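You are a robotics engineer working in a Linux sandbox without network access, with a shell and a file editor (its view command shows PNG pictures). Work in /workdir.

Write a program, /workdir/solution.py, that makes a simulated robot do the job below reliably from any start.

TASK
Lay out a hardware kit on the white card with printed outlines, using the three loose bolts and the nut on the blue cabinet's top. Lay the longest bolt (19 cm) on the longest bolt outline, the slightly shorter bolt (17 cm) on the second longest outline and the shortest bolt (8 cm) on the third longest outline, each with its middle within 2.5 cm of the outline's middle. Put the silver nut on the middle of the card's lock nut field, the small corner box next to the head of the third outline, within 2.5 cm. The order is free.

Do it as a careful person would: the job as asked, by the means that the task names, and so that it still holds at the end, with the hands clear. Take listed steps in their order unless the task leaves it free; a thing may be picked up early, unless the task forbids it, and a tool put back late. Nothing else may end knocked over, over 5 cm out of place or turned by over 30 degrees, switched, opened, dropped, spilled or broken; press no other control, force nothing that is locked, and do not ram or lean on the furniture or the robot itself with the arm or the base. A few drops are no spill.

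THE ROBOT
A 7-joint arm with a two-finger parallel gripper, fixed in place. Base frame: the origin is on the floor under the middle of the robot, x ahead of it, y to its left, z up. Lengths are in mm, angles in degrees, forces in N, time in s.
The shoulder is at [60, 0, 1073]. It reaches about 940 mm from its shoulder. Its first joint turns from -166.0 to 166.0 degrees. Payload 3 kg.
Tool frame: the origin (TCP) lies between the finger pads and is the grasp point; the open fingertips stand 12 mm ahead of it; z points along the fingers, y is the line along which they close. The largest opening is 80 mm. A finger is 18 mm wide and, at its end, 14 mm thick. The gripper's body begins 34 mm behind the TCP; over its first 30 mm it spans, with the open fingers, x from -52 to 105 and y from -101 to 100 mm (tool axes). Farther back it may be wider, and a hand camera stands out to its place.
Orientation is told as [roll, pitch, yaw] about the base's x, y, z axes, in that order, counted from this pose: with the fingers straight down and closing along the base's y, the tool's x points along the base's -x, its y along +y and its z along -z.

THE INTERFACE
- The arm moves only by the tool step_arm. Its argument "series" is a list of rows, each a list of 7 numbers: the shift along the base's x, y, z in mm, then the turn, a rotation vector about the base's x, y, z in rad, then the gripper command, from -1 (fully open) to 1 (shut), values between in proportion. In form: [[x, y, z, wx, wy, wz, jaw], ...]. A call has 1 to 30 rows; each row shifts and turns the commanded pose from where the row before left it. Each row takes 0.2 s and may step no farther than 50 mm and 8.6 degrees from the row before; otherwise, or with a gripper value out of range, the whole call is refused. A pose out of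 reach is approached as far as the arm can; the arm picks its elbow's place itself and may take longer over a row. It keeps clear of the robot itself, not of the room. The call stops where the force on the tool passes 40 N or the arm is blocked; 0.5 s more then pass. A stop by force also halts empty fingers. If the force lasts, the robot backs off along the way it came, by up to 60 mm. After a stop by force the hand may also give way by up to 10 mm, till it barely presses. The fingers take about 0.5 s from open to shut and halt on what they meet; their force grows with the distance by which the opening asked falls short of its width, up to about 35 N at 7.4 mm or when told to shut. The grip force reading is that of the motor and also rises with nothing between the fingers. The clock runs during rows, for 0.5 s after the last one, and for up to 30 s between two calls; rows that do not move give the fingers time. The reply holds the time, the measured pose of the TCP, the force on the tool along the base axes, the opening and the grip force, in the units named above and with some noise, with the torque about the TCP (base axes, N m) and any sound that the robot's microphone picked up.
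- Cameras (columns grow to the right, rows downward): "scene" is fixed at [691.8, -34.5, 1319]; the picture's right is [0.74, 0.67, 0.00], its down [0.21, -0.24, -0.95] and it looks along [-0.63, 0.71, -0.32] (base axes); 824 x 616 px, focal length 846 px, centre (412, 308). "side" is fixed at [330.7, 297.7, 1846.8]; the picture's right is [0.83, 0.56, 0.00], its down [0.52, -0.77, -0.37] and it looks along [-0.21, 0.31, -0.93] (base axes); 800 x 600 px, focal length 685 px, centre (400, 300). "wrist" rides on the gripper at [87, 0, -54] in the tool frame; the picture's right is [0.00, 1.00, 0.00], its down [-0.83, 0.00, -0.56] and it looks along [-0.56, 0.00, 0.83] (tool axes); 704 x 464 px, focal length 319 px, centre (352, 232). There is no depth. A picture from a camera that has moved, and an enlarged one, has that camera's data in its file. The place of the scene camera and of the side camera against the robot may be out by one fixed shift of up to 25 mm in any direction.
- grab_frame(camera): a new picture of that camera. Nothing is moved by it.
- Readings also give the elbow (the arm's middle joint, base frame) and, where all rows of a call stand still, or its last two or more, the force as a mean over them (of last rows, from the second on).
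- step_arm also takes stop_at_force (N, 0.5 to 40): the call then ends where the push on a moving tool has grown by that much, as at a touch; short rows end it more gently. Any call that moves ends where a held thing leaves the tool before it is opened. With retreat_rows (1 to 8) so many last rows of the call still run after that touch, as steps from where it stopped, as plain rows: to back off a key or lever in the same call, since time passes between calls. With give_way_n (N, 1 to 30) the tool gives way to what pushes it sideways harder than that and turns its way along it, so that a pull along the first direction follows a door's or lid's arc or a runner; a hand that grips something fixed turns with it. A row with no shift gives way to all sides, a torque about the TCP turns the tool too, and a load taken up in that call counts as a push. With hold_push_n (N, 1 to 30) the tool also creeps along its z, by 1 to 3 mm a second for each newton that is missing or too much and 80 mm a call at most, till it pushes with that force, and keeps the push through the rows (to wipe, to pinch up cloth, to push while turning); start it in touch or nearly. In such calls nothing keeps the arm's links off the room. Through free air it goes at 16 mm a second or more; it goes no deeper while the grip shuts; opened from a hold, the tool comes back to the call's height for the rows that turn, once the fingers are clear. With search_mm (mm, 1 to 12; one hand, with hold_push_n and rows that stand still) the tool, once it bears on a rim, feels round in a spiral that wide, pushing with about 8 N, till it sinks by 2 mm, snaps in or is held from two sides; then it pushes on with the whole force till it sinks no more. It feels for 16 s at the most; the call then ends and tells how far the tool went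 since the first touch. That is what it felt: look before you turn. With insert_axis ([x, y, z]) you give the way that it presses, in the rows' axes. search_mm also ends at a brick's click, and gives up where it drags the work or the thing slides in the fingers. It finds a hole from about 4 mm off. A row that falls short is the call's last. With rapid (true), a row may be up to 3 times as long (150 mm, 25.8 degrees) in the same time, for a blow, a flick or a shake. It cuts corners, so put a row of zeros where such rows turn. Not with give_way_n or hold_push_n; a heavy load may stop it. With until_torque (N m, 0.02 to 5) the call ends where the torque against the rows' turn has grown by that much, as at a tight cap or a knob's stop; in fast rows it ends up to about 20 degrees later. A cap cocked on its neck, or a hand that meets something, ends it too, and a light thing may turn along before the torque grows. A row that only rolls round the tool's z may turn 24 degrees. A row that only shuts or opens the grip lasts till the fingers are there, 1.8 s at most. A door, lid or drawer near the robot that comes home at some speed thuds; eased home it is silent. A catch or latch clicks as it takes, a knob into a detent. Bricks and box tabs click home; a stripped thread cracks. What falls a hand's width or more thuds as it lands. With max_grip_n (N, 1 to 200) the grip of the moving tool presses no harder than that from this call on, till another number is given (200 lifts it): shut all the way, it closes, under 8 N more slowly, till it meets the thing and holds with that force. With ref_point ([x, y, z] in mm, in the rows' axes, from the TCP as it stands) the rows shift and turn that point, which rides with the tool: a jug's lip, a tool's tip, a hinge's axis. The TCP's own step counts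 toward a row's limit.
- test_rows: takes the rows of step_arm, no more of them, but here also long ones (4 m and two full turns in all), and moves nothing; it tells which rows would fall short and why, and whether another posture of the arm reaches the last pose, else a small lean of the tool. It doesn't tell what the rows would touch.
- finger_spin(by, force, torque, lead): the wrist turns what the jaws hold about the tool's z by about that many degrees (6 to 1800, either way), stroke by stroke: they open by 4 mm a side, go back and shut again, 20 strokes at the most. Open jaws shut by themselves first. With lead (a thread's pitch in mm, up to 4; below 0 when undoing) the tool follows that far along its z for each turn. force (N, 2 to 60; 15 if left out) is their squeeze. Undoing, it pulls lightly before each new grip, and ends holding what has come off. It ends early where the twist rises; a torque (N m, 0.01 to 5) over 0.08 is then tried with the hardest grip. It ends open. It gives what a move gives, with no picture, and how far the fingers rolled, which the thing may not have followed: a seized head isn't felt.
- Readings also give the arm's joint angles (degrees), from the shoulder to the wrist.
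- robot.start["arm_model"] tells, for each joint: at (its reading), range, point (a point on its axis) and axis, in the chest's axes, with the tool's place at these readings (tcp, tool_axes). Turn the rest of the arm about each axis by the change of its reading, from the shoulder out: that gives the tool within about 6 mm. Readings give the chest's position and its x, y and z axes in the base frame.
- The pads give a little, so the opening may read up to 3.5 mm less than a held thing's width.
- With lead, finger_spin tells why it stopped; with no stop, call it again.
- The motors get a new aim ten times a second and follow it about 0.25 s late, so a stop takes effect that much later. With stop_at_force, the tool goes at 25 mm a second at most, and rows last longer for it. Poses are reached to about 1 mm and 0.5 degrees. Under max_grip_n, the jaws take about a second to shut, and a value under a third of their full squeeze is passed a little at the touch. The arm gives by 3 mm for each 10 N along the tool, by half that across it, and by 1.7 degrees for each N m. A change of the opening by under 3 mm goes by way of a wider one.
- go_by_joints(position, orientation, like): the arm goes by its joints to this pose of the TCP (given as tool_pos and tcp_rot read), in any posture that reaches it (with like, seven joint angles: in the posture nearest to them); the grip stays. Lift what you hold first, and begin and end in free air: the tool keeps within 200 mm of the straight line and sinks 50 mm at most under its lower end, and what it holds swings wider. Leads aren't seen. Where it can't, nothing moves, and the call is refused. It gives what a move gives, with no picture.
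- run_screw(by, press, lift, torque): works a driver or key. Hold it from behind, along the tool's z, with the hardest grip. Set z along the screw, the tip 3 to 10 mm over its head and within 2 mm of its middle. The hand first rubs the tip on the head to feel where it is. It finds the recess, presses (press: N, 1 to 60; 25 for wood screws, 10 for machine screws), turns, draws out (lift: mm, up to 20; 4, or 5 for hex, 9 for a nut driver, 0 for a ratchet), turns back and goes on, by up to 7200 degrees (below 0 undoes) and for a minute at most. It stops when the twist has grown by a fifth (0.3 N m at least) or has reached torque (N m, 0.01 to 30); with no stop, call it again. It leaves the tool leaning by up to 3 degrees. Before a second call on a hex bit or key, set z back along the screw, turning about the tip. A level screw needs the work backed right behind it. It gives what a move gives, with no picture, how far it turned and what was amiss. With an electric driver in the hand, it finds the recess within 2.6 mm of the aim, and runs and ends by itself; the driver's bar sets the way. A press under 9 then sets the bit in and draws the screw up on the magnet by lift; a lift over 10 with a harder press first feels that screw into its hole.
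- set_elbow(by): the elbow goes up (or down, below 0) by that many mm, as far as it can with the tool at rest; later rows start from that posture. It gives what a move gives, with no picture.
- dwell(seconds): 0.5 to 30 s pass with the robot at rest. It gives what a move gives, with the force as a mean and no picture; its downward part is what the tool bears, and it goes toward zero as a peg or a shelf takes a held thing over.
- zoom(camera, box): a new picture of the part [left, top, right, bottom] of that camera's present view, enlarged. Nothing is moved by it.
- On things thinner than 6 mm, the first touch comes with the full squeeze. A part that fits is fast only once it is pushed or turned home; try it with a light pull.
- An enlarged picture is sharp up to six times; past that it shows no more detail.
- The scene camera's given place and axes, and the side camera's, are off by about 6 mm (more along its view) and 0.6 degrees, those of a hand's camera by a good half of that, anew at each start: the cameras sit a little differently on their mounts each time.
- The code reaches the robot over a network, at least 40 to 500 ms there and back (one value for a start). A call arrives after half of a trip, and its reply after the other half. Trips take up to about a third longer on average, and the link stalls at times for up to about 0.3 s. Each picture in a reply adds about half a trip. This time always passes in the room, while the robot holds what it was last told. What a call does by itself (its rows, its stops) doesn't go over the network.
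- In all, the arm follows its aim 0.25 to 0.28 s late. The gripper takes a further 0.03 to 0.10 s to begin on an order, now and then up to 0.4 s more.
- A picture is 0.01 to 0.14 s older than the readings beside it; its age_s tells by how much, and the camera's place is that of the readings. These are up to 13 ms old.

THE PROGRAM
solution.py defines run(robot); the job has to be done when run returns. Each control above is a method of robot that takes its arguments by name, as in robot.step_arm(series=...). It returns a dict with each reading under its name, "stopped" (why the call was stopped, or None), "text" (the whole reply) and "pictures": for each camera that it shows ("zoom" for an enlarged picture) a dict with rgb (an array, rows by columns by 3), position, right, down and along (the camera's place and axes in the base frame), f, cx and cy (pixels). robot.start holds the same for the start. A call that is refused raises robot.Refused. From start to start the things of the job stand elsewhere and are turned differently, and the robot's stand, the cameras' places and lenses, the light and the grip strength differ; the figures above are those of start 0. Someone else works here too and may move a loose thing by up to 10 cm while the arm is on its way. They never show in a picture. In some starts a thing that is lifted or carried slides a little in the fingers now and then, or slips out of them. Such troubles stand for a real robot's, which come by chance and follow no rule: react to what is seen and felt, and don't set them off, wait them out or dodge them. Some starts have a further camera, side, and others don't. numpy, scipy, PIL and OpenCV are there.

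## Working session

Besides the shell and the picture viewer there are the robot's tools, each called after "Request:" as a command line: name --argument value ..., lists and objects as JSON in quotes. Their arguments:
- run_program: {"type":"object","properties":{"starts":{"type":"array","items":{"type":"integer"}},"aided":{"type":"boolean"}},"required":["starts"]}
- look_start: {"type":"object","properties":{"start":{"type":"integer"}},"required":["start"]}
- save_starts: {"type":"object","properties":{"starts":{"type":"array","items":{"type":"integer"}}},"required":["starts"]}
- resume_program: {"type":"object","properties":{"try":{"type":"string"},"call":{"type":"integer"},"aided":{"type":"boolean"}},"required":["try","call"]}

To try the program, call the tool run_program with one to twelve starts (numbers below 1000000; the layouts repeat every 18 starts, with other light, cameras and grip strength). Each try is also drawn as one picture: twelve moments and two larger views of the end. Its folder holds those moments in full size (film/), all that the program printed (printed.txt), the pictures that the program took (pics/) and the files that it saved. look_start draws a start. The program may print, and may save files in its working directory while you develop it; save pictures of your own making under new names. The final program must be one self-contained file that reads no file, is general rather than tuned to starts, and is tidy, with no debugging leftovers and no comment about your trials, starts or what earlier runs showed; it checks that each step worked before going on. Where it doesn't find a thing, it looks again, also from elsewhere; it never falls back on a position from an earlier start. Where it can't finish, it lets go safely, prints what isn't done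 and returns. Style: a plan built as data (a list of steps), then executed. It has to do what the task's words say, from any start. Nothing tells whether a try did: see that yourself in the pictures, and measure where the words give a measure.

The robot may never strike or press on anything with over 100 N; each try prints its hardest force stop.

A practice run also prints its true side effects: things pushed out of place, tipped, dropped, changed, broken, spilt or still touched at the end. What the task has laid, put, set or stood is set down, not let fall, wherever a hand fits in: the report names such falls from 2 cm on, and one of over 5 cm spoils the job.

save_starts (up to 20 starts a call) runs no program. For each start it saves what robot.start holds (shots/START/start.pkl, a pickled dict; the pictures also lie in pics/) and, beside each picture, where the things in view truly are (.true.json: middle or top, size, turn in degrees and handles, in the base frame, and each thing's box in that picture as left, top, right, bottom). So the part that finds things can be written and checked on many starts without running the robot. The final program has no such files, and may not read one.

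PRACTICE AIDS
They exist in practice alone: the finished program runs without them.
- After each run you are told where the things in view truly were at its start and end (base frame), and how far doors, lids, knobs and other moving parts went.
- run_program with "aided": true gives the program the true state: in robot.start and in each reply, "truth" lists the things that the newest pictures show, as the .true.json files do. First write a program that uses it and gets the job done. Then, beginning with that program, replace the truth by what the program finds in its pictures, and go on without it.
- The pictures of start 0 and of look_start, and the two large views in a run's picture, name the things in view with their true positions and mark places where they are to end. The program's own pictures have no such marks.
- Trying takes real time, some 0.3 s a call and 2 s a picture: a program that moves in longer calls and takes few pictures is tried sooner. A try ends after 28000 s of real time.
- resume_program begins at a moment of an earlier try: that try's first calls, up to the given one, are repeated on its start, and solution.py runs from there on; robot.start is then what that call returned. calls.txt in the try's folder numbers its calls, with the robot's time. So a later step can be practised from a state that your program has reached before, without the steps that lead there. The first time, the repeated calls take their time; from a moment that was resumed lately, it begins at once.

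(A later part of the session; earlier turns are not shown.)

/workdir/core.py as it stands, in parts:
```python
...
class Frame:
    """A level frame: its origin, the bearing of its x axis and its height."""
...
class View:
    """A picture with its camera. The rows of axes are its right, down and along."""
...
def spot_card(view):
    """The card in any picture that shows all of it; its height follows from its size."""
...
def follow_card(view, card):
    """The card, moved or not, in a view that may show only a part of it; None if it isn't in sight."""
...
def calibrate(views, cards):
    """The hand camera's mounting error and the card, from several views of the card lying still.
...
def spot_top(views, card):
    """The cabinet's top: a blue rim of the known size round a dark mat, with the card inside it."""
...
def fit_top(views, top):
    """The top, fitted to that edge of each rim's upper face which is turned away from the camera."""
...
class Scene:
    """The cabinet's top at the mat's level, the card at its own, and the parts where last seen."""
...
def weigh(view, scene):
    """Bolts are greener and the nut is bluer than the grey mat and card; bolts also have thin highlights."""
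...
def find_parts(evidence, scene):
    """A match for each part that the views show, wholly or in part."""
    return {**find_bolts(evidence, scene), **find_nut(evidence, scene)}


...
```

```bash
cd /workdir && python3 - <<'EOF'
from solution import *
v=View(np.full((464,704,3),90,np.float32),np.array([0,0,1300.]),np.array([[1,0,0],[0,-1,0],[0,0,-1.]]),319.,np.array([352,232.]))
top=Frame(np.zeros(2),0.,960.);card=Frame(np.zeros(2),0.,963.)
for f in (lambda:fit_top([v],top),lambda:calibrate([v],[card]),lambda:spot_top([v],card),lambda:spot_card(v),lambda:follow_card(v,card),lambda:find_parts([weigh(v,Scene(top,card,{}))],Scene(top,card,{}))):
    try: print(f())
    except Exception as e: print('EXC',type(e),e)
EOF
cmp core.py solution.py && echo same
```

```text
(Frame(xy=array([0., 0.]), angle=np.float64(0.0), z=960.0), 0)
(array([0., 0., 0., 0., 0., 0.]), Frame(xy=array([0., 0.]), angle=np.float64(0.0), z=np.float64(963.0)), inf)
Frame(xy=array([0., 0.]), angle=np.float64(-75.0), z=960.0)
None
None
{}
same
```

Request:
run_program --starts '[100,101,102,103,104,105,106,107,108]'

```text
start 100: the program ran to its end; ended at 230 s after 94 calls; force stops 0; side effects: none; picture: runs/019_start100/film.png
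truly, at the start (base frame, mm): counted extra long bolt middle [708.0, 391.0, 968.0], turned 0.0 degrees; next card extra long bolt field top [594.0, 154.0, 963.0], turned -90.0 degrees; counted long bolt middle [701.0, -50.0, 968.0], turned 0.0 degrees; next card long bolt field top [553.0, 165.0, 963.0], turned -90.0 degrees; spare medium bolt middle [630.0, 317.0, 967.0], turned 90.0 degrees; next card medium bolt field top [513.0, 205.0, 963.0], turned -90.0 degrees; counted lock nut middle [707.0, 10.0, 966.0], turned -174.0 degrees; next card lock nut field top [468.0, 226.0, 963.0], turned -90.0 degrees; next kit card middle [529.0, 150.0, 961.0], turned -90.0 degrees; top parts cabinet drawer middle [516.0, 150.0, 863.0], slid to 0.0 (shut 0.0, open 375.0)
truly, at the end (base frame, mm): counted extra long bolt middle [595.0, 158.0, 970.0], turned -90.0 degrees; next card extra long bolt field top [595.0, 154.0, 963.0], turned -90.0 degrees; counted long bolt middle [553.0, 169.0, 970.0], turned -90.0 degrees; next card long bolt field top [553.0, 166.0, 963.0], turned -90.0 degrees; spare medium bolt middle [514.0, 206.0, 969.0], turned -89.0 degrees; next card medium bolt field top [513.0, 206.0, 963.0], turned -90.0 degrees; counted lock nut middle [463.0, 228.0, 969.0], turned -179.0 degrees; next card lock nut field top [469.0, 227.0, 963.0], turned -90.0 degrees; next kit card middle [529.0, 151.0, 961.0], turned -90.0 degrees; top parts cabinet drawer middle [516.0, 150.0, 863.0], slid to 0.0 (shut 0.0, open 375.0)
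truly, parts that move: top parts cabinet drawer slides from 0 (shut) to 375 (open) mm: 0 at the start, 0 to 0 on the way, 0 at the end
done: the longest bolt lies on its outline, 3 mm off
done: the second longest bolt lies on its outline, 2 mm off
done: the shortest bolt lies on its outline, 1 mm off
done: the lock nut lies on its outline, 5 mm off

start 101: the program ran to its end; ended at 267 s after 104 calls; force stops 0; side effects: none; picture: runs/019_start101/film.png
truly, at the start (base frame, mm): counted extra long bolt middle [282.0, 634.0, 968.0], turned 45.0 degrees; next card extra long bolt field top [411.0, 558.0, 963.0], turned -45.0 degrees; counted long bolt middle [634.0, 388.0, 968.0], turned 45.0 degrees; next card long bolt field top [374.0, 537.0, 963.0], turned -45.0 degrees; spare medium bolt middle [286.0, 784.0, 967.0], turned 135.0 degrees; next card medium bolt field top [317.0, 537.0, 963.0], turned -45.0 degrees; counted lock nut middle [594.0, 495.0, 966.0], turned -34.0 degrees; next card lock nut field top [271.0, 520.0, 963.0], turned -45.0 degrees; next kit card middle [368.0, 509.0, 961.0], turned -45.0 degrees
truly, at the end (base frame, mm): counted extra long bolt middle [411.0, 557.0, 970.0], turned -45.0 degrees; next card extra long bolt field top [411.0, 558.0, 963.0], turned -45.0 degrees; counted long bolt middle [372.0, 537.0, 970.0], turned -45.0 degrees; next card long bolt field top [374.0, 537.0, 963.0], turned -45.0 degrees; spare medium bolt middle [317.0, 538.0, 969.0], turned -46.0 degrees; next card medium bolt field top [317.0, 537.0, 963.0], turned -45.0 degrees; counted lock nut middle [269.0, 518.0, 969.0], turned -33.0 degrees; next card lock nut field top [271.0, 520.0, 963.0], turned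 -45.0 degrees; next kit card middle [368.0, 509.0, 961.0], turned -45.0 degrees; top parts cabinet drawer middle [294.0, 435.0, 863.0], slid to 0.0 (shut 0.0, open 375.0); second parts cabinet drawer middle [294.0, 435.0, 755.0], slid to 0.0 (shut 0.0, open 375.0)
truly, parts that move: top parts cabinet drawer slides from 0 (shut) to 375 (open) mm: 0 at the start, 0 to 0 on the way, 0 at the end; second parts cabinet drawer slides from 0 (shut) to 375 (open) mm: 0 at the start, 0 to 0 on the way, 0 at the end; third parts cabinet drawer slides from 0 (shut) to 375 (open) mm: 0 at the start, 0 to 0 on the way, 0 at the end; fourth parts cabinet drawer slides from 0 (shut) to 375 (open) mm: 0 at the start, 0 to 0 on the way, 0 at the end
done: the longest bolt lies on its outline, 1 mm off
done: the second longest bolt lies on its outline, 2 mm off
done: the shortest bolt lies on its outline, 1 mm off
done: the lock nut lies on its outline, 3 mm off

start 102: the program ran to its end; ended at 230 s after 106 calls; force stops 0; side effects: none; picture: runs/019_start102/film.png
truly, at the start (base frame, mm): counted extra long bolt middle [722.0, 367.0, 968.0], turned 0.0 degrees; next card extra long bolt field top [748.0, 154.0, 963.0], turned -90.0 degrees; counted long bolt middle [624.0, -133.0, 968.0], turned 0.0 degrees; next card long bolt field top [707.0, 165.0, 963.0], turned -90.0 degrees; spare medium bolt middle [807.0, 115.0, 967.0], turned 90.0 degrees; next card medium bolt field top [667.0, 205.0, 963.0], turned -90.0 degrees; counted lock nut middle [855.0, -9.0, 966.0], turned -163.0 degrees; next card lock nut field top [622.0, 226.0, 963.0], turned -90.0 degrees; top parts cabinet drawer middle [566.0, 150.0, 863.0], slid to 0.0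 (shut 0.0, open 375.0); next kit card middle [683.0, 150.0, 961.0], turned -90.0 degrees
truly, at the end (base frame, mm): counted extra long bolt middle [748.0, 156.0, 970.0], turned -90.0 degrees; next card extra long bolt field top [748.0, 154.0, 963.0], turned -90.0 degrees; counted long bolt middle [706.0, 165.0, 970.0], turned -90.0 degrees; next card long bolt field top [706.0, 165.0, 963.0], turned -90.0 degrees; spare medium bolt middle [667.0, 204.0, 969.0], turned -90.0 degrees; next card medium bolt field top [666.0, 205.0, 963.0], turned -90.0 degrees; counted lock nut middle [621.0, 227.0, 969.0], turned -179.0 degrees; next card lock nut field top [622.0, 226.0, 963.0], turned -90.0 degrees; next kit card middle [682.0, 150.0, 961.0], turned -90.0 degrees; top parts cabinet drawer middle [566.0, 150.0, 863.0], slid to 0.0 (shut 0.0, open 375.0)
truly, parts that move: top parts cabinet drawer slides from 0 (shut) to 375 (open) mm: 0 at the start, 0 to 0 on the way, 0 at the end
done: the longest bolt lies on its outline, 1 mm off
done: the second longest bolt lies on its outline, 1 mm off
done: the shortest bolt lies on its outline, 2 mm off
done: the lock nut lies on its outline, 1 mm off

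start 103: the program ran to its end; ended at 215 s after 91 calls; force stops 0; side effects: none; picture: runs/019_start103/film.png
truly, at the start (base frame, mm): counted extra long bolt middle [254.0, 634.0, 968.0], turned 45.0 degrees; next card extra long bolt field top [374.0, 454.0, 963.0], turned -45.0 degrees; counted long bolt middle [445.0, 306.0, 968.0], turned 45.0 degrees; next card long bolt field top [336.0, 433.0, 963.0], turned -45.0 degrees; spare medium bolt middle [167.0, 681.0, 967.0], turned 135.0 degrees; next card medium bolt field top [280.0, 433.0, 963.0], turned -45.0 degrees; counted lock nut middle [506.0, 425.0, 966.0], turned -5.0 degrees; next card lock nut field top [233.0, 416.0, 963.0], turned -45.0 degrees; next kit card middle [330.0, 405.0, 961.0], turned -45.0 degrees; top parts cabinet drawer middle [258.0, 400.0, 863.0], slid to 0.0 (shut 0.0, open 375.0)
truly, at the end (base frame, mm): counted extra long bolt middle [371.0, 457.0, 970.0], turned -44.0 degrees; next card extra long bolt field top [374.0, 454.0, 963.0], turned -45.0 degrees; counted long bolt middle [335.0, 434.0, 970.0], turned -45.0 degrees; next card long bolt field top [336.0, 433.0, 963.0], turned -45.0 degrees; spare medium bolt middle [280.0, 434.0, 969.0], turned -45.0 degrees; next card medium bolt field top [280.0, 433.0, 963.0], turned -45.0 degrees; counted lock nut middle [230.0, 412.0, 969.0], turned -17.0 degrees; next card lock nut field top [234.0, 417.0, 963.0], turned -45.0 degrees; next kit card middle [330.0, 405.0, 961.0], turned -45.0 degrees; top parts cabinet drawer middle [258.0, 400.0, 863.0], slid to 0.0 (shut 0.0, open 375.0); second parts cabinet drawer middle [258.0, 400.0, 755.0], slid to 0.0 (shut 0.0, open 375.0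)
truly, parts that move: top parts cabinet drawer slides from 0 (shut) to 375 (open) mm: 0 at the start, 0 to 0 on the way, 0 at the end; second parts cabinet drawer slides from 0 (shut) to 375 (open) mm: 0 at the start, 0 to 0 on the way, 0 at the end; third parts cabinet drawer slides from 0 (shut) to 375 (open) mm: 0 at the start, 0 to 0 on the way, 0 at the end; fourth parts cabinet drawer slides from 0 (shut) to 375 (open) mm: 0 at the start, 0 to 0 on the way, 0 at the end
done: the longest bolt lies on its outline, 4 mm off
done: the second longest bolt lies on its outline, 2 mm off
done: the shortest bolt lies on its outline, 1 mm off
done: the lock nut lies on its outline, 6 mm off

start 104: the program ran to its end; ended at 216 s after 92 calls; force stops 0; side effects: none; picture: runs/019_start104/film.png
truly, at the start (base frame, mm): counted extra long bolt middle [291.0, 701.0, 968.0], turned 45.0 degrees; next card extra long bolt field top [403.0, 566.0, 963.0], turned -45.0 degrees; counted long bolt middle [511.0, 474.0, 968.0], turned 45.0 degrees; next card long bolt field top [365.0, 545.0, 963.0], turned -45.0 degrees; spare medium bolt middle [492.0, 557.0, 967.0], turned 135.0 degrees; next card medium bolt field top [309.0, 545.0, 963.0], turned -45.0 degrees; counted lock nut middle [614.0, 530.0, 966.0], turned 97.0 degrees; next card lock nut field top [262.0, 529.0, 963.0], turned -45.0 degrees
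truly, at the end (base frame, mm): counted extra long bolt middle [401.0, 569.0, 970.0], turned -45.0 degrees; next card extra long bolt field top [403.0, 566.0, 963.0], turned -45.0 degrees; counted long bolt middle [363.0, 548.0, 970.0], turned -45.0 degrees; next card long bolt field top [366.0, 545.0, 963.0], turned -45.0 degrees; spare medium bolt middle [310.0, 544.0, 969.0], turned -45.0 degrees; next card medium bolt field top [309.0, 545.0, 963.0], turned -45.0 degrees; counted lock nut middle [263.0, 529.0, 969.0], turned 105.0 degrees; next card lock nut field top [263.0, 529.0, 963.0], turned -45.0 degrees; next kit card middle [360.0, 518.0, 961.0], turned -45.0 degrees; top parts cabinet drawer middle [294.0, 506.0, 863.0], slid to 0.0 (shut 0.0, open 375.0)
truly, parts that move: top parts cabinet drawer slides from 0 (shut) to 375 (open) mm: 0 at the start, 0 to 0 on the way, 0 at the end
done: the longest bolt lies on its outline, 3 mm off
done: the second longest bolt lies on its outline, 3 mm off
done: the shortest bolt lies on its outline, 3 mm off
done: the lock nut lies on its outline, 2 mm off

start 105: the program ran to its end; ended at 202 s after 93 calls; force stops 0; side effects: none; picture: runs/019_start105/film.png
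truly, at the start (base frame, mm): counted extra long bolt middle [621.0, 440.0, 968.0], turned 0.0 degrees; next card extra long bolt field top [685.0, 249.0, 963.0], turned -90.0 degrees; counted long bolt middle [557.0, -46.0, 968.0], turned 0.0 degrees; next card long bolt field top [644.0, 260.0, 963.0], turned -90.0 degrees; spare medium bolt middle [740.0, 292.0, 967.0], turned 90.0 degrees; next card medium bolt field top [604.0, 300.0, 963.0], turned -90.0 degrees; counted lock nut middle [776.0, 132.0, 966.0], turned -171.0 degrees; next card lock nut field top [559.0, 321.0, 963.0], turned -90.0 degrees; next kit card middle [620.0, 245.0, 961.0], turned -90.0 degrees; top parts cabinet drawer middle [566.0, 200.0, 863.0], slid to 0.0 (shut 0.0, open 375.0); second parts cabinet drawer middle [566.0, 200.0, 755.0], slid to 0.0 (shut 0.0, open 375.0)
truly, at the end (base frame, mm): counted extra long bolt middle [686.0, 250.0, 970.0], turned -90.0 degrees; next card extra long bolt field top [686.0, 248.0, 963.0], turned -90.0 degrees; counted long bolt middle [644.0, 262.0, 970.0], turned -90.0 degrees; next card long bolt field top [644.0, 260.0, 963.0], turned -90.0 degrees; spare medium bolt middle [605.0, 300.0, 969.0], turned -90.0 degrees; next card medium bolt field top [604.0, 300.0, 963.0], turned -90.0 degrees; counted lock nut middle [556.0, 321.0, 969.0], turned -167.0 degrees; next card lock nut field top [560.0, 321.0, 963.0], turned -90.0 degrees; next kit card middle [620.0, 244.0, 961.0], turned -90.0 degrees; top parts cabinet drawer middle [566.0, 200.0, 863.0], slid to 0.0 (shut 0.0, open 375.0); second parts cabinet drawer middle [566.0, 200.0, 755.0], slid to 0.0 (shut 0.0, open 375.0)
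truly, parts that move: top parts cabinet drawer slides from 0 (shut) to 375 (open) mm: 0 at the start, 0 to 0 on the way, 0 at the end; second parts cabinet drawer slides from 0 (shut) to 375 (open) mm: 0 at the start, 0 to 0 on the way, 0 at the end; third parts cabinet drawer slides from 0 (shut) to 375 (open) mm: 0 at the start, 0 to 0 on the way, 0 at the end
done: the longest bolt lies on its outline, 2 mm off
done: the second longest bolt lies on its outline, 2 mm off
done: the shortest bolt lies on its outline, 0 mm off
done: the lock nut lies on its outline, 4 mm off

start 106: the program ran to its end; ended at 199 s after 90 calls; force stops 0; side effects: none; picture: runs/019_start106/film.png
truly, at the start (base frame, mm): counted extra long bolt middle [231.0, 644.0, 968.0], turned 45.0 degrees; next card extra long bolt field top [343.0, 484.0, 963.0], turned -45.0 degrees; counted long bolt middle [456.0, 375.0, 968.0], turned 45.0 degrees; next card long bolt field top [306.0, 463.0, 963.0], turned -45.0 degrees; spare medium bolt middle [175.0, 711.0, 967.0], turned 135.0 degrees; next card medium bolt field top [249.0, 463.0, 963.0], turned -45.0 degrees; counted lock nut middle [418.0, 500.0, 966.0], turned 172.0 degrees; next card lock nut field top [203.0, 447.0, 963.0], turned -45.0 degrees; next kit card middle [300.0, 436.0, 961.0], turned -45.0 degrees; top parts cabinet drawer middle [223.0, 435.0, 863.0], slid to 0.0 (shut 0.0, open 375.0)
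truly, at the end (base frame, mm): counted extra long bolt middle [342.0, 487.0, 970.0], turned -45.0 degrees; next card extra long bolt field top [343.0, 484.0, 963.0], turned -45.0 degrees; counted long bolt middle [305.0, 464.0, 970.0], turned -45.0 degrees; next card long bolt field top [306.0, 463.0, 963.0], turned -45.0 degrees; spare medium bolt middle [249.0, 463.0, 969.0], turned -45.0 degrees; next card medium bolt field top [249.0, 463.0, 963.0], turned -45.0 degrees; counted lock nut middle [200.0, 444.0, 969.0], turned -179.0 degrees; next card lock nut field top [203.0, 447.0, 963.0], turned -45.0 degrees; next kit card middle [300.0, 435.0, 961.0], turned -45.0 degrees; top parts cabinet drawer middle [223.0, 435.0, 863.0], slid to 0.0 (shut 0.0, open 375.0); second parts cabinet drawer middle [223.0, 435.0, 755.0], slid to 0.0 (shut 0.0, open 375.0)
truly, parts that move: top parts cabinet drawer slides from 0 (shut) to 375 (open) mm: 0 at the start, 0 to 0 on the way, 0 at the end; second parts cabinet drawer slides from 0 (shut) to 375 (open) mm: 0 at the start, 0 to 0 on the way, 0 at the end; third parts cabinet drawer slides from 0 (shut) to 375 (open) mm: 0 at the start, 0 to 0 on the way, 0 at the end; fourth parts cabinet drawer slides from 0 (shut) to 375 (open) mm: 0 at the start, 0 to 0 on the way, 0 at the end
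done: the longest bolt lies on its outline, 2 mm off
done: the second longest bolt lies on its outline, 1 mm off
done: the shortest bolt lies on its outline, 1 mm off
done: the lock nut lies on its outline, 4 mm off

start 107: the program ran to its end; ended at 230 s after 90 calls; force stops 0; side effects: none; picture: runs/019_start107/film.png
truly, at the start (base frame, mm): counted extra long bolt middle [117.0, 591.0, 968.0], turned 45.0 degrees; next card extra long bolt field top [319.0, 537.0, 963.0], turned -45.0 degrees; counted long bolt middle [482.0, 419.0, 968.0], turned 45.0 degrees; next card long bolt field top [282.0, 516.0, 963.0], turned -45.0 degrees; spare medium bolt middle [344.0, 692.0, 967.0], turned 135.0 degrees; next card medium bolt field top [225.0, 515.0, 963.0], turned -45.0 degrees; counted lock nut middle [480.0, 498.0, 966.0], turned 55.0 degrees; next card lock nut field top [179.0, 499.0, 963.0], turned -45.0 degrees; next kit card middle [276.0, 488.0, 961.0], turned -45.0 degrees; top parts cabinet drawer middle [259.0, 471.0, 863.0], slid to 0.0 (shut 0.0, open 375.0)
truly, at the end (base frame, mm): counted extra long bolt middle [320.0, 537.0, 970.0], turned -45.0 degrees; next card extra long bolt field top [319.0, 537.0, 963.0], turned -45.0 degrees; counted long bolt middle [280.0, 517.0, 970.0], turned -45.0 degrees; next card long bolt field top [282.0, 516.0, 963.0], turned -45.0 degrees; spare medium bolt middle [224.0, 516.0, 969.0], turned -45.0 degrees; next card medium bolt field top [225.0, 515.0, 963.0], turned -45.0 degrees; counted lock nut middle [176.0, 496.0, 969.0], turned 46.0 degrees; next card lock nut field top [179.0, 499.0, 963.0], turned -45.0 degrees; next kit card middle [276.0, 488.0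, 961.0], turned -45.0 degrees; top parts cabinet drawer middle [259.0, 471.0, 863.0], slid to 0.0 (shut 0.0, open 375.0)
truly, parts that move: top parts cabinet drawer slides from 0 (shut) to 375 (open) mm: 0 at the start, 0 to 0 on the way, 0 at the end
done: the longest bolt lies on its outline, 1 mm off
done: the second longest bolt lies on its outline, 1 mm off
done: the shortest bolt lies on its outline, 1 mm off
done: the lock nut lies on its outline, 3 mm off

start 108: the program ran to its end; ended at 249 s after 107 calls; force stops 0; side effects: none; picture: runs/019_start108/film.png
truly, at the start (base frame, mm): counted extra long bolt middle [113.0, 775.0, 968.0], turned 45.0 degrees; next card extra long bolt field top [327.0, 545.0, 963.0], turned -45.0 degrees; counted long bolt middle [427.0, 452.0, 968.0], turned 45.0 degrees; next card long bolt field top [289.0, 523.0, 963.0], turned -45.0 degrees; spare medium bolt middle [193.0, 724.0, 967.0], turned 135.0 degrees; next card medium bolt field top [233.0, 523.0, 963.0], turned -45.0 degrees; counted lock nut middle [482.0, 568.0, 966.0], turned 168.0 degrees; next card lock nut field top [187.0, 507.0, 963.0], turned -45.0 degrees; next kit card middle [284.0, 496.0, 961.0], turned -45.0 degrees; top parts cabinet drawer middle [223.0, 435.0, 863.0], slid to 0.0 (shut 0.0, open 375.0); second parts cabinet drawer middle [223.0, 435.0, 755.0], slid to 0.0 (shut 0.0, open 375.0)
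truly, at the end (base frame, mm): counted extra long bolt middle [325.0, 546.0, 970.0], turned -45.0 degrees; next card extra long bolt field top [327.0, 544.0, 963.0], turned -45.0 degrees; counted long bolt middle [286.0, 525.0, 970.0], turned -45.0 degrees; next card long bolt field top [289.0, 523.0, 963.0], turned -45.0 degrees; spare medium bolt middle [232.0, 524.0, 969.0], turned -45.0 degrees; next card medium bolt field top [233.0, 523.0, 963.0], turned -45.0 degrees; counted lock nut middle [188.0, 506.0, 969.0], turned 166.0 degrees; next card lock nut field top [187.0, 507.0, 963.0], turned -45.0 degrees; next kit card middle [284.0, 496.0, 961.0], turned -45.0 degrees; top parts cabinet drawer middle [223.0, 435.0, 863.0], slid to 0.0 (shut 0.0, open 375.0); second parts cabinet drawer middle [223.0, 435.0, 755.0], slid to 0.0 (shut 0.0, open 375.0)
truly, parts that move: top parts cabinet drawer slides from 0 (shut) to 375 (open) mm: 0 at the start, 0 to 0 on the way, 0 at the end; second parts cabinet drawer slides from 0 (shut) to 375 (open) mm: 0 at the start, 0 to 0 on the way, 0 at the end; third parts cabinet drawer slides from 0 (shut) to 375 (open) mm: 0 at the start, 0 to 0 on the way, 0 at the end; right store cupboard door turns from 0 (shut) to 105 (open) degrees: 0 at the start, 0 to 0 on the way, 0 at the end
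done: the longest bolt lies on its outline, 3 mm off
done: the second longest bolt lies on its outline, 3 mm off
done: the shortest bolt lies on its outline, 1 mm off
done: the lock nut lies on its outline, 2 mm off
```

View /workdir/runs/019_start108/film.png

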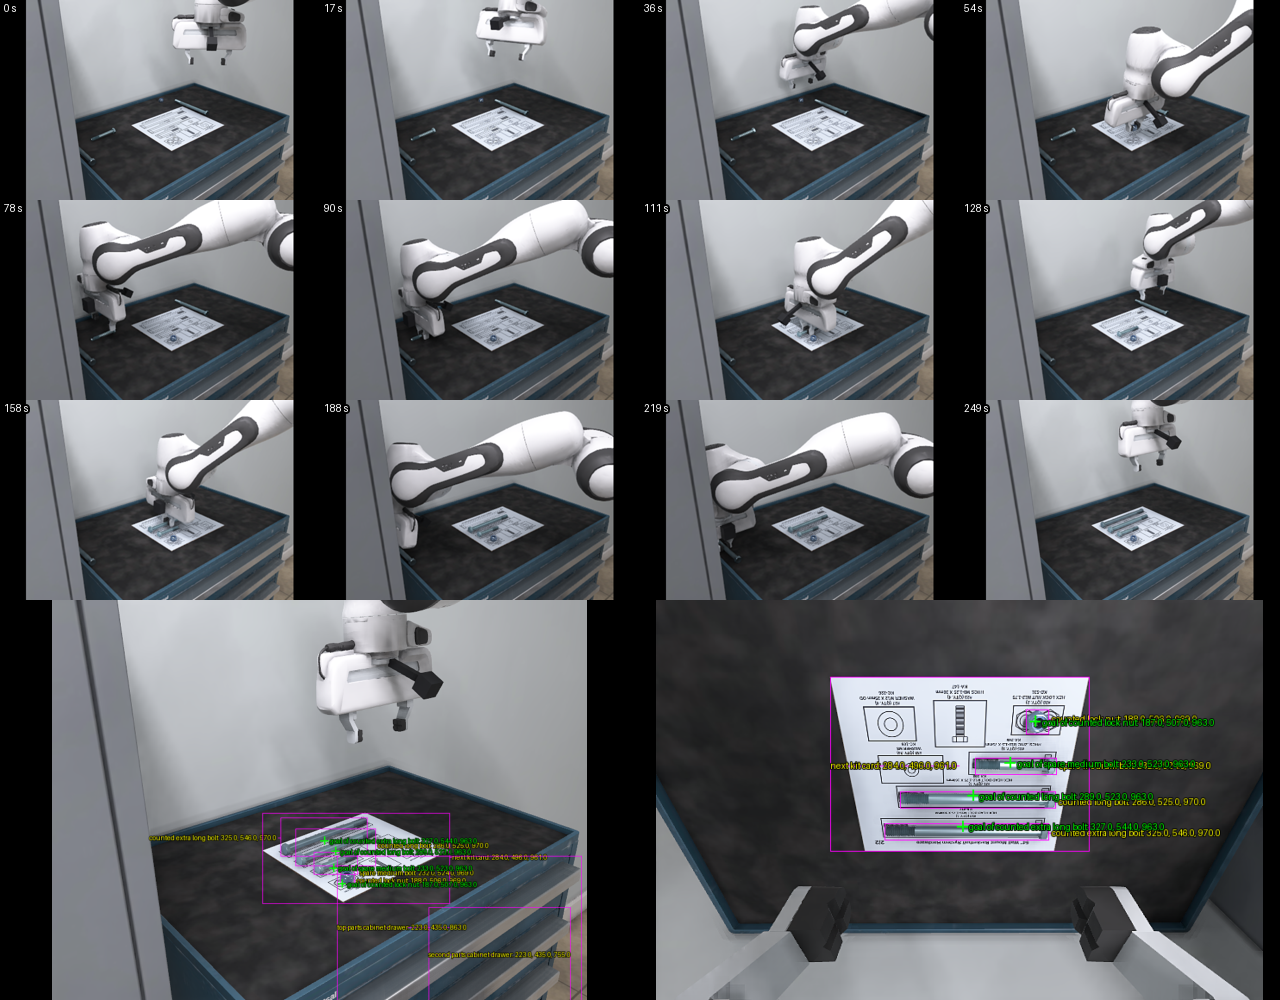

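Request:
run_program --starts '[109,110,111,112,113,114,115,116,117]'

```text
start 109: the program ran to its end; ended at 236 s after 104 calls; force stops 0; side effects: none; picture: runs/020_start109/film.png
truly, at the start (base frame, mm): counted extra long bolt middle [333.0, 633.0, 968.0], turned 45.0 degrees; next card extra long bolt field top [398.0, 500.0, 963.0], turned -45.0 degrees; counted long bolt middle [533.0, 395.0, 968.0], turned 45.0 degrees; next card long bolt field top [361.0, 479.0, 963.0], turned -45.0 degrees; spare medium bolt middle [333.0, 739.0, 967.0], turned 135.0 degrees; next card medium bolt field top [305.0, 479.0, 963.0], turned -45.0 degrees; counted lock nut middle [501.0, 495.0, 966.0], turned 85.0 degrees; next card lock nut field top [258.0, 462.0, 963.0], turned -45.0 degrees
truly, at the end (base frame, mm): counted extra long bolt middle [398.0, 502.0, 970.0], turned -45.0 degrees; next card extra long bolt field top [399.0, 501.0, 963.0], turned -45.0 degrees; counted long bolt middle [361.0, 479.0, 970.0], turned -45.0 degrees; next card long bolt field top [361.0, 479.0, 963.0], turned -45.0 degrees; spare medium bolt middle [305.0, 479.0, 969.0], turned -45.0 degrees; next card medium bolt field top [305.0, 479.0, 963.0], turned -45.0 degrees; counted lock nut middle [256.0, 462.0, 969.0], turned 86.0 degrees; next card lock nut field top [259.0, 463.0, 963.0], turned -45.0 degrees; next kit card middle [355.0, 452.0, 961.0], turned -45.0 degrees; top parts cabinet drawer middle [259.0, 471.0, 863.0], slid to 0.0 (shut 0.0, open 375.0); second parts cabinet drawer middle [259.0, 471.0, 755.0], slid to 0.0 (shut 0.0, open 375.0)
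truly, parts that move: top parts cabinet drawer slides from 0 (shut) to 375 (open) mm: 0 at the start, 0 to 0 on the way, 0 at the end; second parts cabinet drawer slides from 0 (shut) to 375 (open) mm: 0 at the start, 0 to 0 on the way, 0 at the end; third parts cabinet drawer slides from 0 (shut) to 375 (open) mm: 0 at the start, 0 to 0 on the way, 0 at the end; fourth parts cabinet drawer slides from 0 (shut) to 375 (open) mm: 0 at the start, 0 to 0 on the way, 0 at the end
done: the longest bolt lies on its outline, 2 mm off
done: the second longest bolt lies on its outline, 2 mm off
done: the shortest bolt lies on its outline, 1 mm off
done: the lock nut lies on its outline, 3 mm off

start 110: the program ran to its end; ended at 216 s after 91 calls; force stops 0; side effects: none; picture: runs/020_start110/film.png
truly, at the start (base frame, mm): counted extra long bolt middle [350.0, 609.0, 968.0], turned 45.0 degrees; next card extra long bolt field top [380.0, 448.0, 963.0], turned -45.0 degrees; counted long bolt middle [617.0, 378.0, 968.0], turned 45.0 degrees; next card long bolt field top [342.0, 427.0, 963.0], turned -45.0 degrees; spare medium bolt middle [184.0, 681.0, 967.0], turned 135.0 degrees; next card medium bolt field top [286.0, 426.0, 963.0], turned -45.0 degrees; counted lock nut middle [498.0, 430.0, 966.0], turned 140.0 degrees; next card lock nut field top [240.0, 410.0, 963.0], turned -45.0 degrees; next kit card middle [337.0, 399.0, 961.0], turned -45.0 degrees
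truly, at the end (base frame, mm): counted extra long bolt middle [379.0, 452.0, 970.0], turned -44.0 degrees; next card extra long bolt field top [380.0, 448.0, 963.0], turned -45.0 degrees; counted long bolt middle [341.0, 430.0, 970.0], turned -45.0 degrees; next card long bolt field top [343.0, 427.0, 963.0], turned -45.0 degrees; spare medium bolt middle [288.0, 426.0, 969.0], turned -45.0 degrees; next card medium bolt field top [286.0, 427.0, 963.0], turned -45.0 degrees; counted lock nut middle [240.0, 408.0, 969.0], turned 140.0 degrees; next card lock nut field top [240.0, 410.0, 963.0], turned -45.0 degrees; next kit card middle [337.0, 399.0, 961.0], turned -45.0 degrees; top parts cabinet drawer middle [258.0, 400.0, 863.0], slid to 0.0 (shut 0.0, open 375.0); second parts cabinet drawer middle [258.0, 400.0, 755.0], slid to 0.0 (shut 0.0, open 375.0)
truly, parts that move: top parts cabinet drawer slides from 0 (shut) to 375 (open) mm: 0 at the start, 0 to 0 on the way, 0 at the end; second parts cabinet drawer slides from 0 (shut) to 375 (open) mm: 0 at the start, 0 to 0 on the way, 0 at the end
done: the longest bolt lies on its outline, 4 mm off
done: the second longest bolt lies on its outline, 4 mm off
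done: the shortest bolt lies on its outline, 3 mm off
done: the lock nut lies on its outline, 2 mm off

start 111: the program ran to its end; ended at 231 s after 92 calls; force stops 0; side effects: none; picture: runs/020_start111/film.png
truly, at the start (base frame, mm): counted extra long bolt middle [592.0, 350.0, 968.0], turned 0.0 degrees; next card extra long bolt field top [585.0, 0.0, 963.0], turned -90.0 degrees; counted long bolt middle [568.0, -182.0, 968.0], turned 0.0 degrees; next card long bolt field top [544.0, 11.0, 963.0], turned -90.0 degrees; spare medium bolt middle [636.0, 132.0, 967.0], turned 90.0 degrees; next card medium bolt field top [504.0, 51.0, 963.0], turned -90.0 degrees; counted lock nut middle [637.0, -125.0, 966.0], turned -108.0 degrees; next card lock nut field top [459.0, 72.0, 963.0], turned -90.0 degrees; next kit card middle [520.0, -4.0, 961.0], turned -90.0 degrees; top parts cabinet drawer middle [466.0, 100.0, 863.0], slid to 0.0 (shut 0.0, open 375.0)
truly, at the end (base frame, mm): counted extra long bolt middle [586.0, 5.0, 970.0], turned -90.0 degrees; next card extra long bolt field top [586.0, 0.0, 963.0], turned -90.0 degrees; counted long bolt middle [546.0, 13.0, 970.0], turned -90.0 degrees; next card long bolt field top [544.0, 11.0, 963.0], turned -90.0 degrees; spare medium bolt middle [505.0, 51.0, 969.0], turned -90.0 degrees; next card medium bolt field top [504.0, 51.0, 963.0], turned -90.0 degrees; counted lock nut middle [457.0, 73.0, 969.0], turned -108.0 degrees; next card lock nut field top [460.0, 72.0, 963.0], turned -90.0 degrees; next kit card middle [520.0, -4.0, 961.0], turned -90.0 degrees; top parts cabinet drawer middle [466.0, 100.0, 863.0], slid to 0.0 (shut 0.0, open 375.0)
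truly, parts that move: top parts cabinet drawer slides from 0 (shut) to 375 (open) mm: 0 at the start, 0 to 0 on the way, 0 at the end
done: the longest bolt lies on its outline, 4 mm off
done: the second longest bolt lies on its outline, 2 mm off
done: the shortest bolt lies on its outline, 1 mm off
done: the lock nut lies on its outline, 1 mm off

start 112: the program ran to its end; ended at 213 s after 92 calls; force stops 0; side effects: none; picture: runs/020_start112/film.png
truly, at the start (base frame, mm): counted extra long bolt middle [262.0, 793.0, 968.0], turned 45.0 degrees; next card extra long bolt field top [405.0, 494.0, 963.0], turned -45.0 degrees; counted long bolt middle [411.0, 292.0, 968.0], turned 45.0 degrees; next card long bolt field top [367.0, 472.0, 963.0], turned -45.0 degrees; spare medium bolt middle [567.0, 488.0, 967.0], turned 135.0 degrees; next card medium bolt field top [311.0, 472.0, 963.0], turned -45.0 degrees; counted lock nut middle [547.0, 590.0, 966.0], turned 62.0 degrees; next card lock nut field top [264.0, 456.0, 963.0], turned -45.0 degrees; next kit card middle [361.0, 445.0, 961.0], turned -45.0 degrees; top parts cabinet drawer middle [258.0, 471.0, 863.0], slid to 0.0 (shut 0.0, open 375.0)
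truly, at the end (base frame, mm): counted extra long bolt middle [401.0, 499.0, 970.0], turned -45.0 degrees; next card extra long bolt field top [405.0, 494.0, 963.0], turned -45.0 degrees; counted long bolt middle [367.0, 473.0, 970.0], turned -45.0 degrees; next card long bolt field top [367.0, 473.0, 963.0], turned -45.0 degrees; spare medium bolt middle [311.0, 474.0, 969.0], turned -45.0 degrees; next card medium bolt field top [311.0, 472.0, 963.0], turned -45.0 degrees; counted lock nut middle [261.0, 452.0, 969.0], turned 62.0 degrees; next card lock nut field top [264.0, 456.0, 963.0], turned -45.0 degrees; next kit card middle [361.0, 445.0, 961.0], turned -45.0 degrees; top parts cabinet drawer middle [258.0, 471.0, 863.0], slid to 0.0 (shut 0.0, open 375.0); second parts cabinet drawer middle [258.0, 471.0, 755.0], slid to 0.0 (shut 0.0, open 375.0)
truly, parts that move: top parts cabinet drawer slides from 0 (shut) to 375 (open) mm: 0 at the start, 0 to 0 on the way, 0 at the end; second parts cabinet drawer slides from 0 (shut) to 375 (open) mm: 0 at the start, 0 to 0 on the way, 0 at the end; third parts cabinet drawer slides from 0 (shut) to 375 (open) mm: 0 at the start, 0 to 0 on the way, 0 at the end; fourth parts cabinet drawer slides from 0 (shut) to 375 (open) mm: 0 at the start, 0 to 0 on the way, 0 at the end
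done: the longest bolt lies on its outline, 5 mm off
done: the second longest bolt lies on its outline, 2 mm off
done: the shortest bolt lies on its outline, 1 mm off
done: the lock nut lies on its outline, 5 mm off

start 113: the program ran to its end; ended at 224 s after 91 calls; force stops 0; side effects: none; picture: runs/020_start113/film.png
truly, at the start (base frame, mm): counted extra long bolt middle [461.0, 312.0, 968.0], turned 0.0 degrees; next card extra long bolt field top [549.0, 154.0, 963.0], turned -90.0 degrees; counted long bolt middle [651.0, -47.0, 968.0], turned 0.0 degrees; next card long bolt field top [508.0, 165.0, 963.0], turned -90.0 degrees; spare medium bolt middle [597.0, 145.0, 967.0], turned 90.0 degrees; next card medium bolt field top [468.0, 205.0, 963.0], turned -90.0 degrees; counted lock nut middle [702.0, 8.0, 966.0], turned -178.0 degrees; next card lock nut field top [423.0, 226.0, 963.0], turned -90.0 degrees; next kit card middle [484.0, 150.0, 961.0], turned -90.0 degrees; top parts cabinet drawer middle [466.0, 150.0, 863.0], slid to 0.0 (shut 0.0, open 375.0)
truly, at the end (base frame, mm): counted extra long bolt middle [550.0, 153.0, 970.0], turned -90.0 degrees; next card extra long bolt field top [549.0, 154.0, 963.0], turned -90.0 degrees; counted long bolt middle [507.0, 170.0, 970.0], turned -90.0 degrees; next card long bolt field top [508.0, 166.0, 963.0], turned -90.0 degrees; spare medium bolt middle [468.0, 204.0, 969.0], turned -90.0 degrees; next card medium bolt field top [468.0, 205.0, 963.0], turned -90.0 degrees; counted lock nut middle [422.0, 226.0, 969.0], turned -179.0 degrees; next card lock nut field top [423.0, 227.0, 963.0], turned -90.0 degrees; next kit card middle [484.0, 150.0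, 961.0], turned -90.0 degrees; top parts cabinet drawer middle [466.0, 150.0, 863.0], slid to 0.0 (shut 0.0, open 375.0)
truly, parts that move: top parts cabinet drawer slides from 0 (shut) to 375 (open) mm: 0 at the start, 0 to 0 on the way, 0 at the end
done: the longest bolt lies on its outline, 2 mm off
done: the second longest bolt lies on its outline, 4 mm off
done: the shortest bolt lies on its outline, 2 mm off
done: the lock nut lies on its outline, 2 mm off

start 114: the program ran to its end; ended at 199 s after 91 calls; force stops 0; side effects: none; picture: runs/020_start114/film.png
truly, at the start (base frame, mm): counted extra long bolt middle [658.0, 369.0, 968.0], turned 0.0 degrees; next card extra long bolt field top [635.0, 19.0, 963.0], turned -90.0 degrees; counted long bolt middle [689.0, -168.0, 968.0], turned 0.0 degrees; next card long bolt field top [594.0, 30.0, 963.0], turned -90.0 degrees; spare medium bolt middle [681.0, -55.0, 967.0], turned 90.0 degrees; next card medium bolt field top [554.0, 70.0, 963.0], turned -90.0 degrees; counted lock nut middle [716.0, -39.0, 966.0], turned -99.0 degrees; next card lock nut field top [509.0, 91.0, 963.0], turned -90.0 degrees; next kit card middle [570.0, 15.0, 961.0], turned -90.0 degrees; top parts cabinet drawer middle [516.0, 100.0, 863.0], slid to 0.0 (shut 0.0, open 375.0)
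truly, at the end (base frame, mm): counted extra long bolt middle [635.0, 24.0, 970.0], turned -90.0 degrees; next card extra long bolt field top [636.0, 19.0, 963.0], turned -90.0 degrees; counted long bolt middle [596.0, 32.0, 970.0], turned -90.0 degrees; next card long bolt field top [594.0, 31.0, 963.0], turned -90.0 degrees; spare medium bolt middle [553.0, 68.0, 969.0], turned -90.0 degrees; next card medium bolt field top [554.0, 70.0, 963.0], turned -90.0 degrees; counted lock nut middle [509.0, 91.0, 969.0], turned -100.0 degrees; next card lock nut field top [510.0, 91.0, 963.0], turned -90.0 degrees; next kit card middle [570.0, 15.0, 961.0], turned -90.0 degrees; top parts cabinet drawer middle [516.0, 100.0, 863.0], slid to 0.0 (shut 0.0, open 375.0)
truly, parts that move: top parts cabinet drawer slides from 0 (shut) to 375 (open) mm: 0 at the start, 0 to 0 on the way, 0 at the end
done: the longest bolt lies on its outline, 5 mm off
done: the second longest bolt lies on its outline, 2 mm off
done: the shortest bolt lies on its outline, 3 mm off
done: the lock nut lies on its outline, 2 mm off

start 115: the program ran to its end; ended at 215 s after 101 calls; force stops 0; side effects: none; picture: runs/020_start115/film.png
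truly, at the start (base frame, mm): counted extra long bolt middle [54.0, 721.0, 968.0], turned 45.0 degrees; next card extra long bolt field top [394.0, 504.0, 963.0], turned -45.0 degrees; counted long bolt middle [620.0, 441.0, 968.0], turned 45.0 degrees; next card long bolt field top [357.0, 483.0, 963.0], turned -45.0 degrees; spare medium bolt middle [187.0, 563.0, 967.0], turned 135.0 degrees; next card medium bolt field top [300.0, 483.0, 963.0], turned -45.0 degrees; counted lock nut middle [480.0, 556.0, 966.0], turned -176.0 degrees; next card lock nut field top [254.0, 466.0, 963.0], turned -45.0 degrees; top parts cabinet drawer middle [259.0, 471.0, 863.0], slid to 0.0 (shut 0.0, open 375.0); next kit card middle [351.0, 455.0, 961.0], turned -45.0 degrees
truly, at the end (base frame, mm): counted extra long bolt middle [394.0, 505.0, 970.0], turned -45.0 degrees; next card extra long bolt field top [394.0, 504.0, 963.0], turned -45.0 degrees; counted long bolt middle [356.0, 484.0, 970.0], turned -45.0 degrees; next card long bolt field top [357.0, 483.0, 963.0], turned -45.0 degrees; spare medium bolt middle [299.0, 484.0, 969.0], turned -45.0 degrees; next card medium bolt field top [300.0, 483.0, 963.0], turned -45.0 degrees; counted lock nut middle [252.0, 464.0, 969.0], turned 179.0 degrees; next card lock nut field top [254.0, 467.0, 963.0], turned -45.0 degrees; next kit card middle [351.0, 455.0, 961.0], turned -45.0 degrees; top parts cabinet drawer middle [259.0, 471.0, 863.0], slid to 0.0 (shut 0.0, open 375.0); second parts cabinet drawer middle [259.0, 471.0, 755.0], slid to 0.0 (shut 0.0, open 375.0)
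truly, parts that move: top parts cabinet drawer slides from 0 (shut) to 375 (open) mm: 0 at the start, 0 to 0 on the way, 0 at the end; second parts cabinet drawer slides from 0 (shut) to 375 (open) mm: 0 at the start, 0 to 0 on the way, 0 at the end; third parts cabinet drawer slides from 0 (shut) to 375 (open) mm: 0 at the start, 0 to 0 on the way, 0 at the end; fourth parts cabinet drawer slides from 0 (shut) to 375 (open) mm: 0 at the start, 0 to 0 on the way, 0 at the end; right store cupboard door turns from 0 (shut) to 105 (open) degrees: 0 at the start, 0 to 0 on the way, 0 at the end
done: the longest bolt lies on its outline, 1 mm off
done: the second longest bolt lies on its outline, 1 mm off
done: the shortest bolt lies on its outline, 1 mm off
done: the lock nut lies on its outline, 3 mm off

start 116: the program ran to its end; ended at 225 s after 92 calls; force stops 0; side effects: none; picture: runs/020_start116/film.png
truly, at the start (base frame, mm): counted extra long bolt middle [311.0, 578.0, 968.0], turned 45.0 degrees; next card extra long bolt field top [410.0, 488.0, 963.0], turned -45.0 degrees; counted long bolt middle [480.0, 262.0, 968.0], turned 45.0 degrees; next card long bolt field top [373.0, 467.0, 963.0], turned -45.0 degrees; spare medium bolt middle [281.0, 695.0, 967.0], turned 135.0 degrees; next card medium bolt field top [317.0, 467.0, 963.0], turned -45.0 degrees; counted lock nut middle [593.0, 497.0, 966.0], turned 21.0 degrees; next card lock nut field top [270.0, 450.0, 963.0], turned -45.0 degrees; next kit card middle [367.0, 439.0, 961.0], turned -45.0 degrees; top parts cabinet drawer middle [294.0, 435.0, 863.0], slid to 0.0 (shut 0.0, open 375.0)
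truly, at the end (base frame, mm): counted extra long bolt middle [411.0, 490.0, 970.0], turned -45.0 degrees; next card extra long bolt field top [410.0, 488.0, 963.0], turned -45.0 degrees; counted long bolt middle [372.0, 466.0, 970.0], turned -45.0 degrees; next card long bolt field top [373.0, 467.0, 963.0], turned -45.0 degrees; spare medium bolt middle [316.0, 468.0, 969.0], turned -45.0 degrees; next card medium bolt field top [316.0, 467.0, 963.0], turned -45.0 degrees; counted lock nut middle [268.0, 448.0, 969.0], turned 21.0 degrees; next card lock nut field top [270.0, 450.0, 963.0], turned -45.0 degrees; next kit card middle [367.0, 439.0, 961.0], turned -45.0 degrees; top parts cabinet drawer middle [294.0, 435.0, 863.0], slid to 0.0 (shut 0.0, open 375.0)
truly, parts that move: top parts cabinet drawer slides from 0 (shut) to 375 (open) mm: 0 at the start, 0 to 0 on the way, 0 at the end
done: the longest bolt lies on its outline, 1 mm off
done: the second longest bolt lies on its outline, 1 mm off
done: the shortest bolt lies on its outline, 1 mm off
done: the lock nut lies on its outline, 3 mm off

start 117: the program ran to its end; ended at 211 s after 93 calls; force stops 0; side effects: none; picture: runs/020_start117/film.png
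truly, at the start (base frame, mm): counted extra long bolt middle [590.0, 269.0, 968.0], turned 0.0 degrees; next card extra long bolt field top [685.0, 84.0, 963.0], turned -90.0 degrees; counted long bolt middle [766.0, -75.0, 968.0], turned 0.0 degrees; next card long bolt field top [644.0, 95.0, 963.0], turned -90.0 degrees; spare medium bolt middle [733.0, 80.0, 967.0], turned 90.0 degrees; next card medium bolt field top [604.0, 135.0, 963.0], turned -90.0 degrees; counted lock nut middle [846.0, 65.0, 966.0], turned 124.0 degrees; next card lock nut field top [559.0, 156.0, 963.0], turned -90.0 degrees; next kit card middle [620.0, 80.0, 961.0], turned -90.0 degrees
truly, at the end (base frame, mm): counted extra long bolt middle [686.0, 82.0, 970.0], turned -90.0 degrees; next card extra long bolt field top [685.0, 84.0, 963.0], turned -90.0 degrees; counted long bolt middle [644.0, 98.0, 970.0], turned -90.0 degrees; next card long bolt field top [644.0, 95.0, 963.0], turned -90.0 degrees; spare medium bolt middle [606.0, 132.0, 969.0], turned -90.0 degrees; next card medium bolt field top [604.0, 135.0, 963.0], turned -90.0 degrees; counted lock nut middle [557.0, 156.0, 969.0], turned 120.0 degrees; next card lock nut field top [559.0, 156.0, 963.0], turned -90.0 degrees; next kit card middle [620.0, 80.0, 961.0], turned -90.0 degrees; top parts cabinet drawer middle [566.0, 150.0, 863.0], slid to 0.0 (shut 0.0, open 375.0); second parts cabinet drawer middle [566.0, 150.0, 755.0], slid to 0.0 (shut 0.0, open 375.0)
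truly, parts that move: top parts cabinet drawer slides from 0 (shut) to 375 (open) mm: 0 at the start, 0 to 0 on the way, 0 at the end; second parts cabinet drawer slides from 0 (shut) to 375 (open) mm: 0 at the start, 0 to 0 on the way, 0 at the end; third parts cabinet drawer slides from 0 (shut) to 375 (open) mm: 0 at the start, 0 to 0 on the way, 0 at the end
done: the longest bolt lies on its outline, 2 mm off
done: the second longest bolt lies on its outline, 2 mm off
done: the shortest bolt lies on its outline, 4 mm off
done: the lock nut lies on its outline, 2 mm off
```

```bash
cd /workdir && cat src/*.py | cmp - solution.py && echo "solution.py = sources, no dev tail" && ls -l solution.py && grep -n -i -E "truth|pickle|open\(|debug|trial" solution.py; echo "--- printed lines other than 'done':"; grep -v '^done' runs/019_start*/printed.txt runs/020_start*/printed.txt
```

```text
solution.py = sources, no dev tail
-rw-r--r-- 1 agent agent 63660 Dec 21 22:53 solution.py
--- printed lines other than 'done':
```

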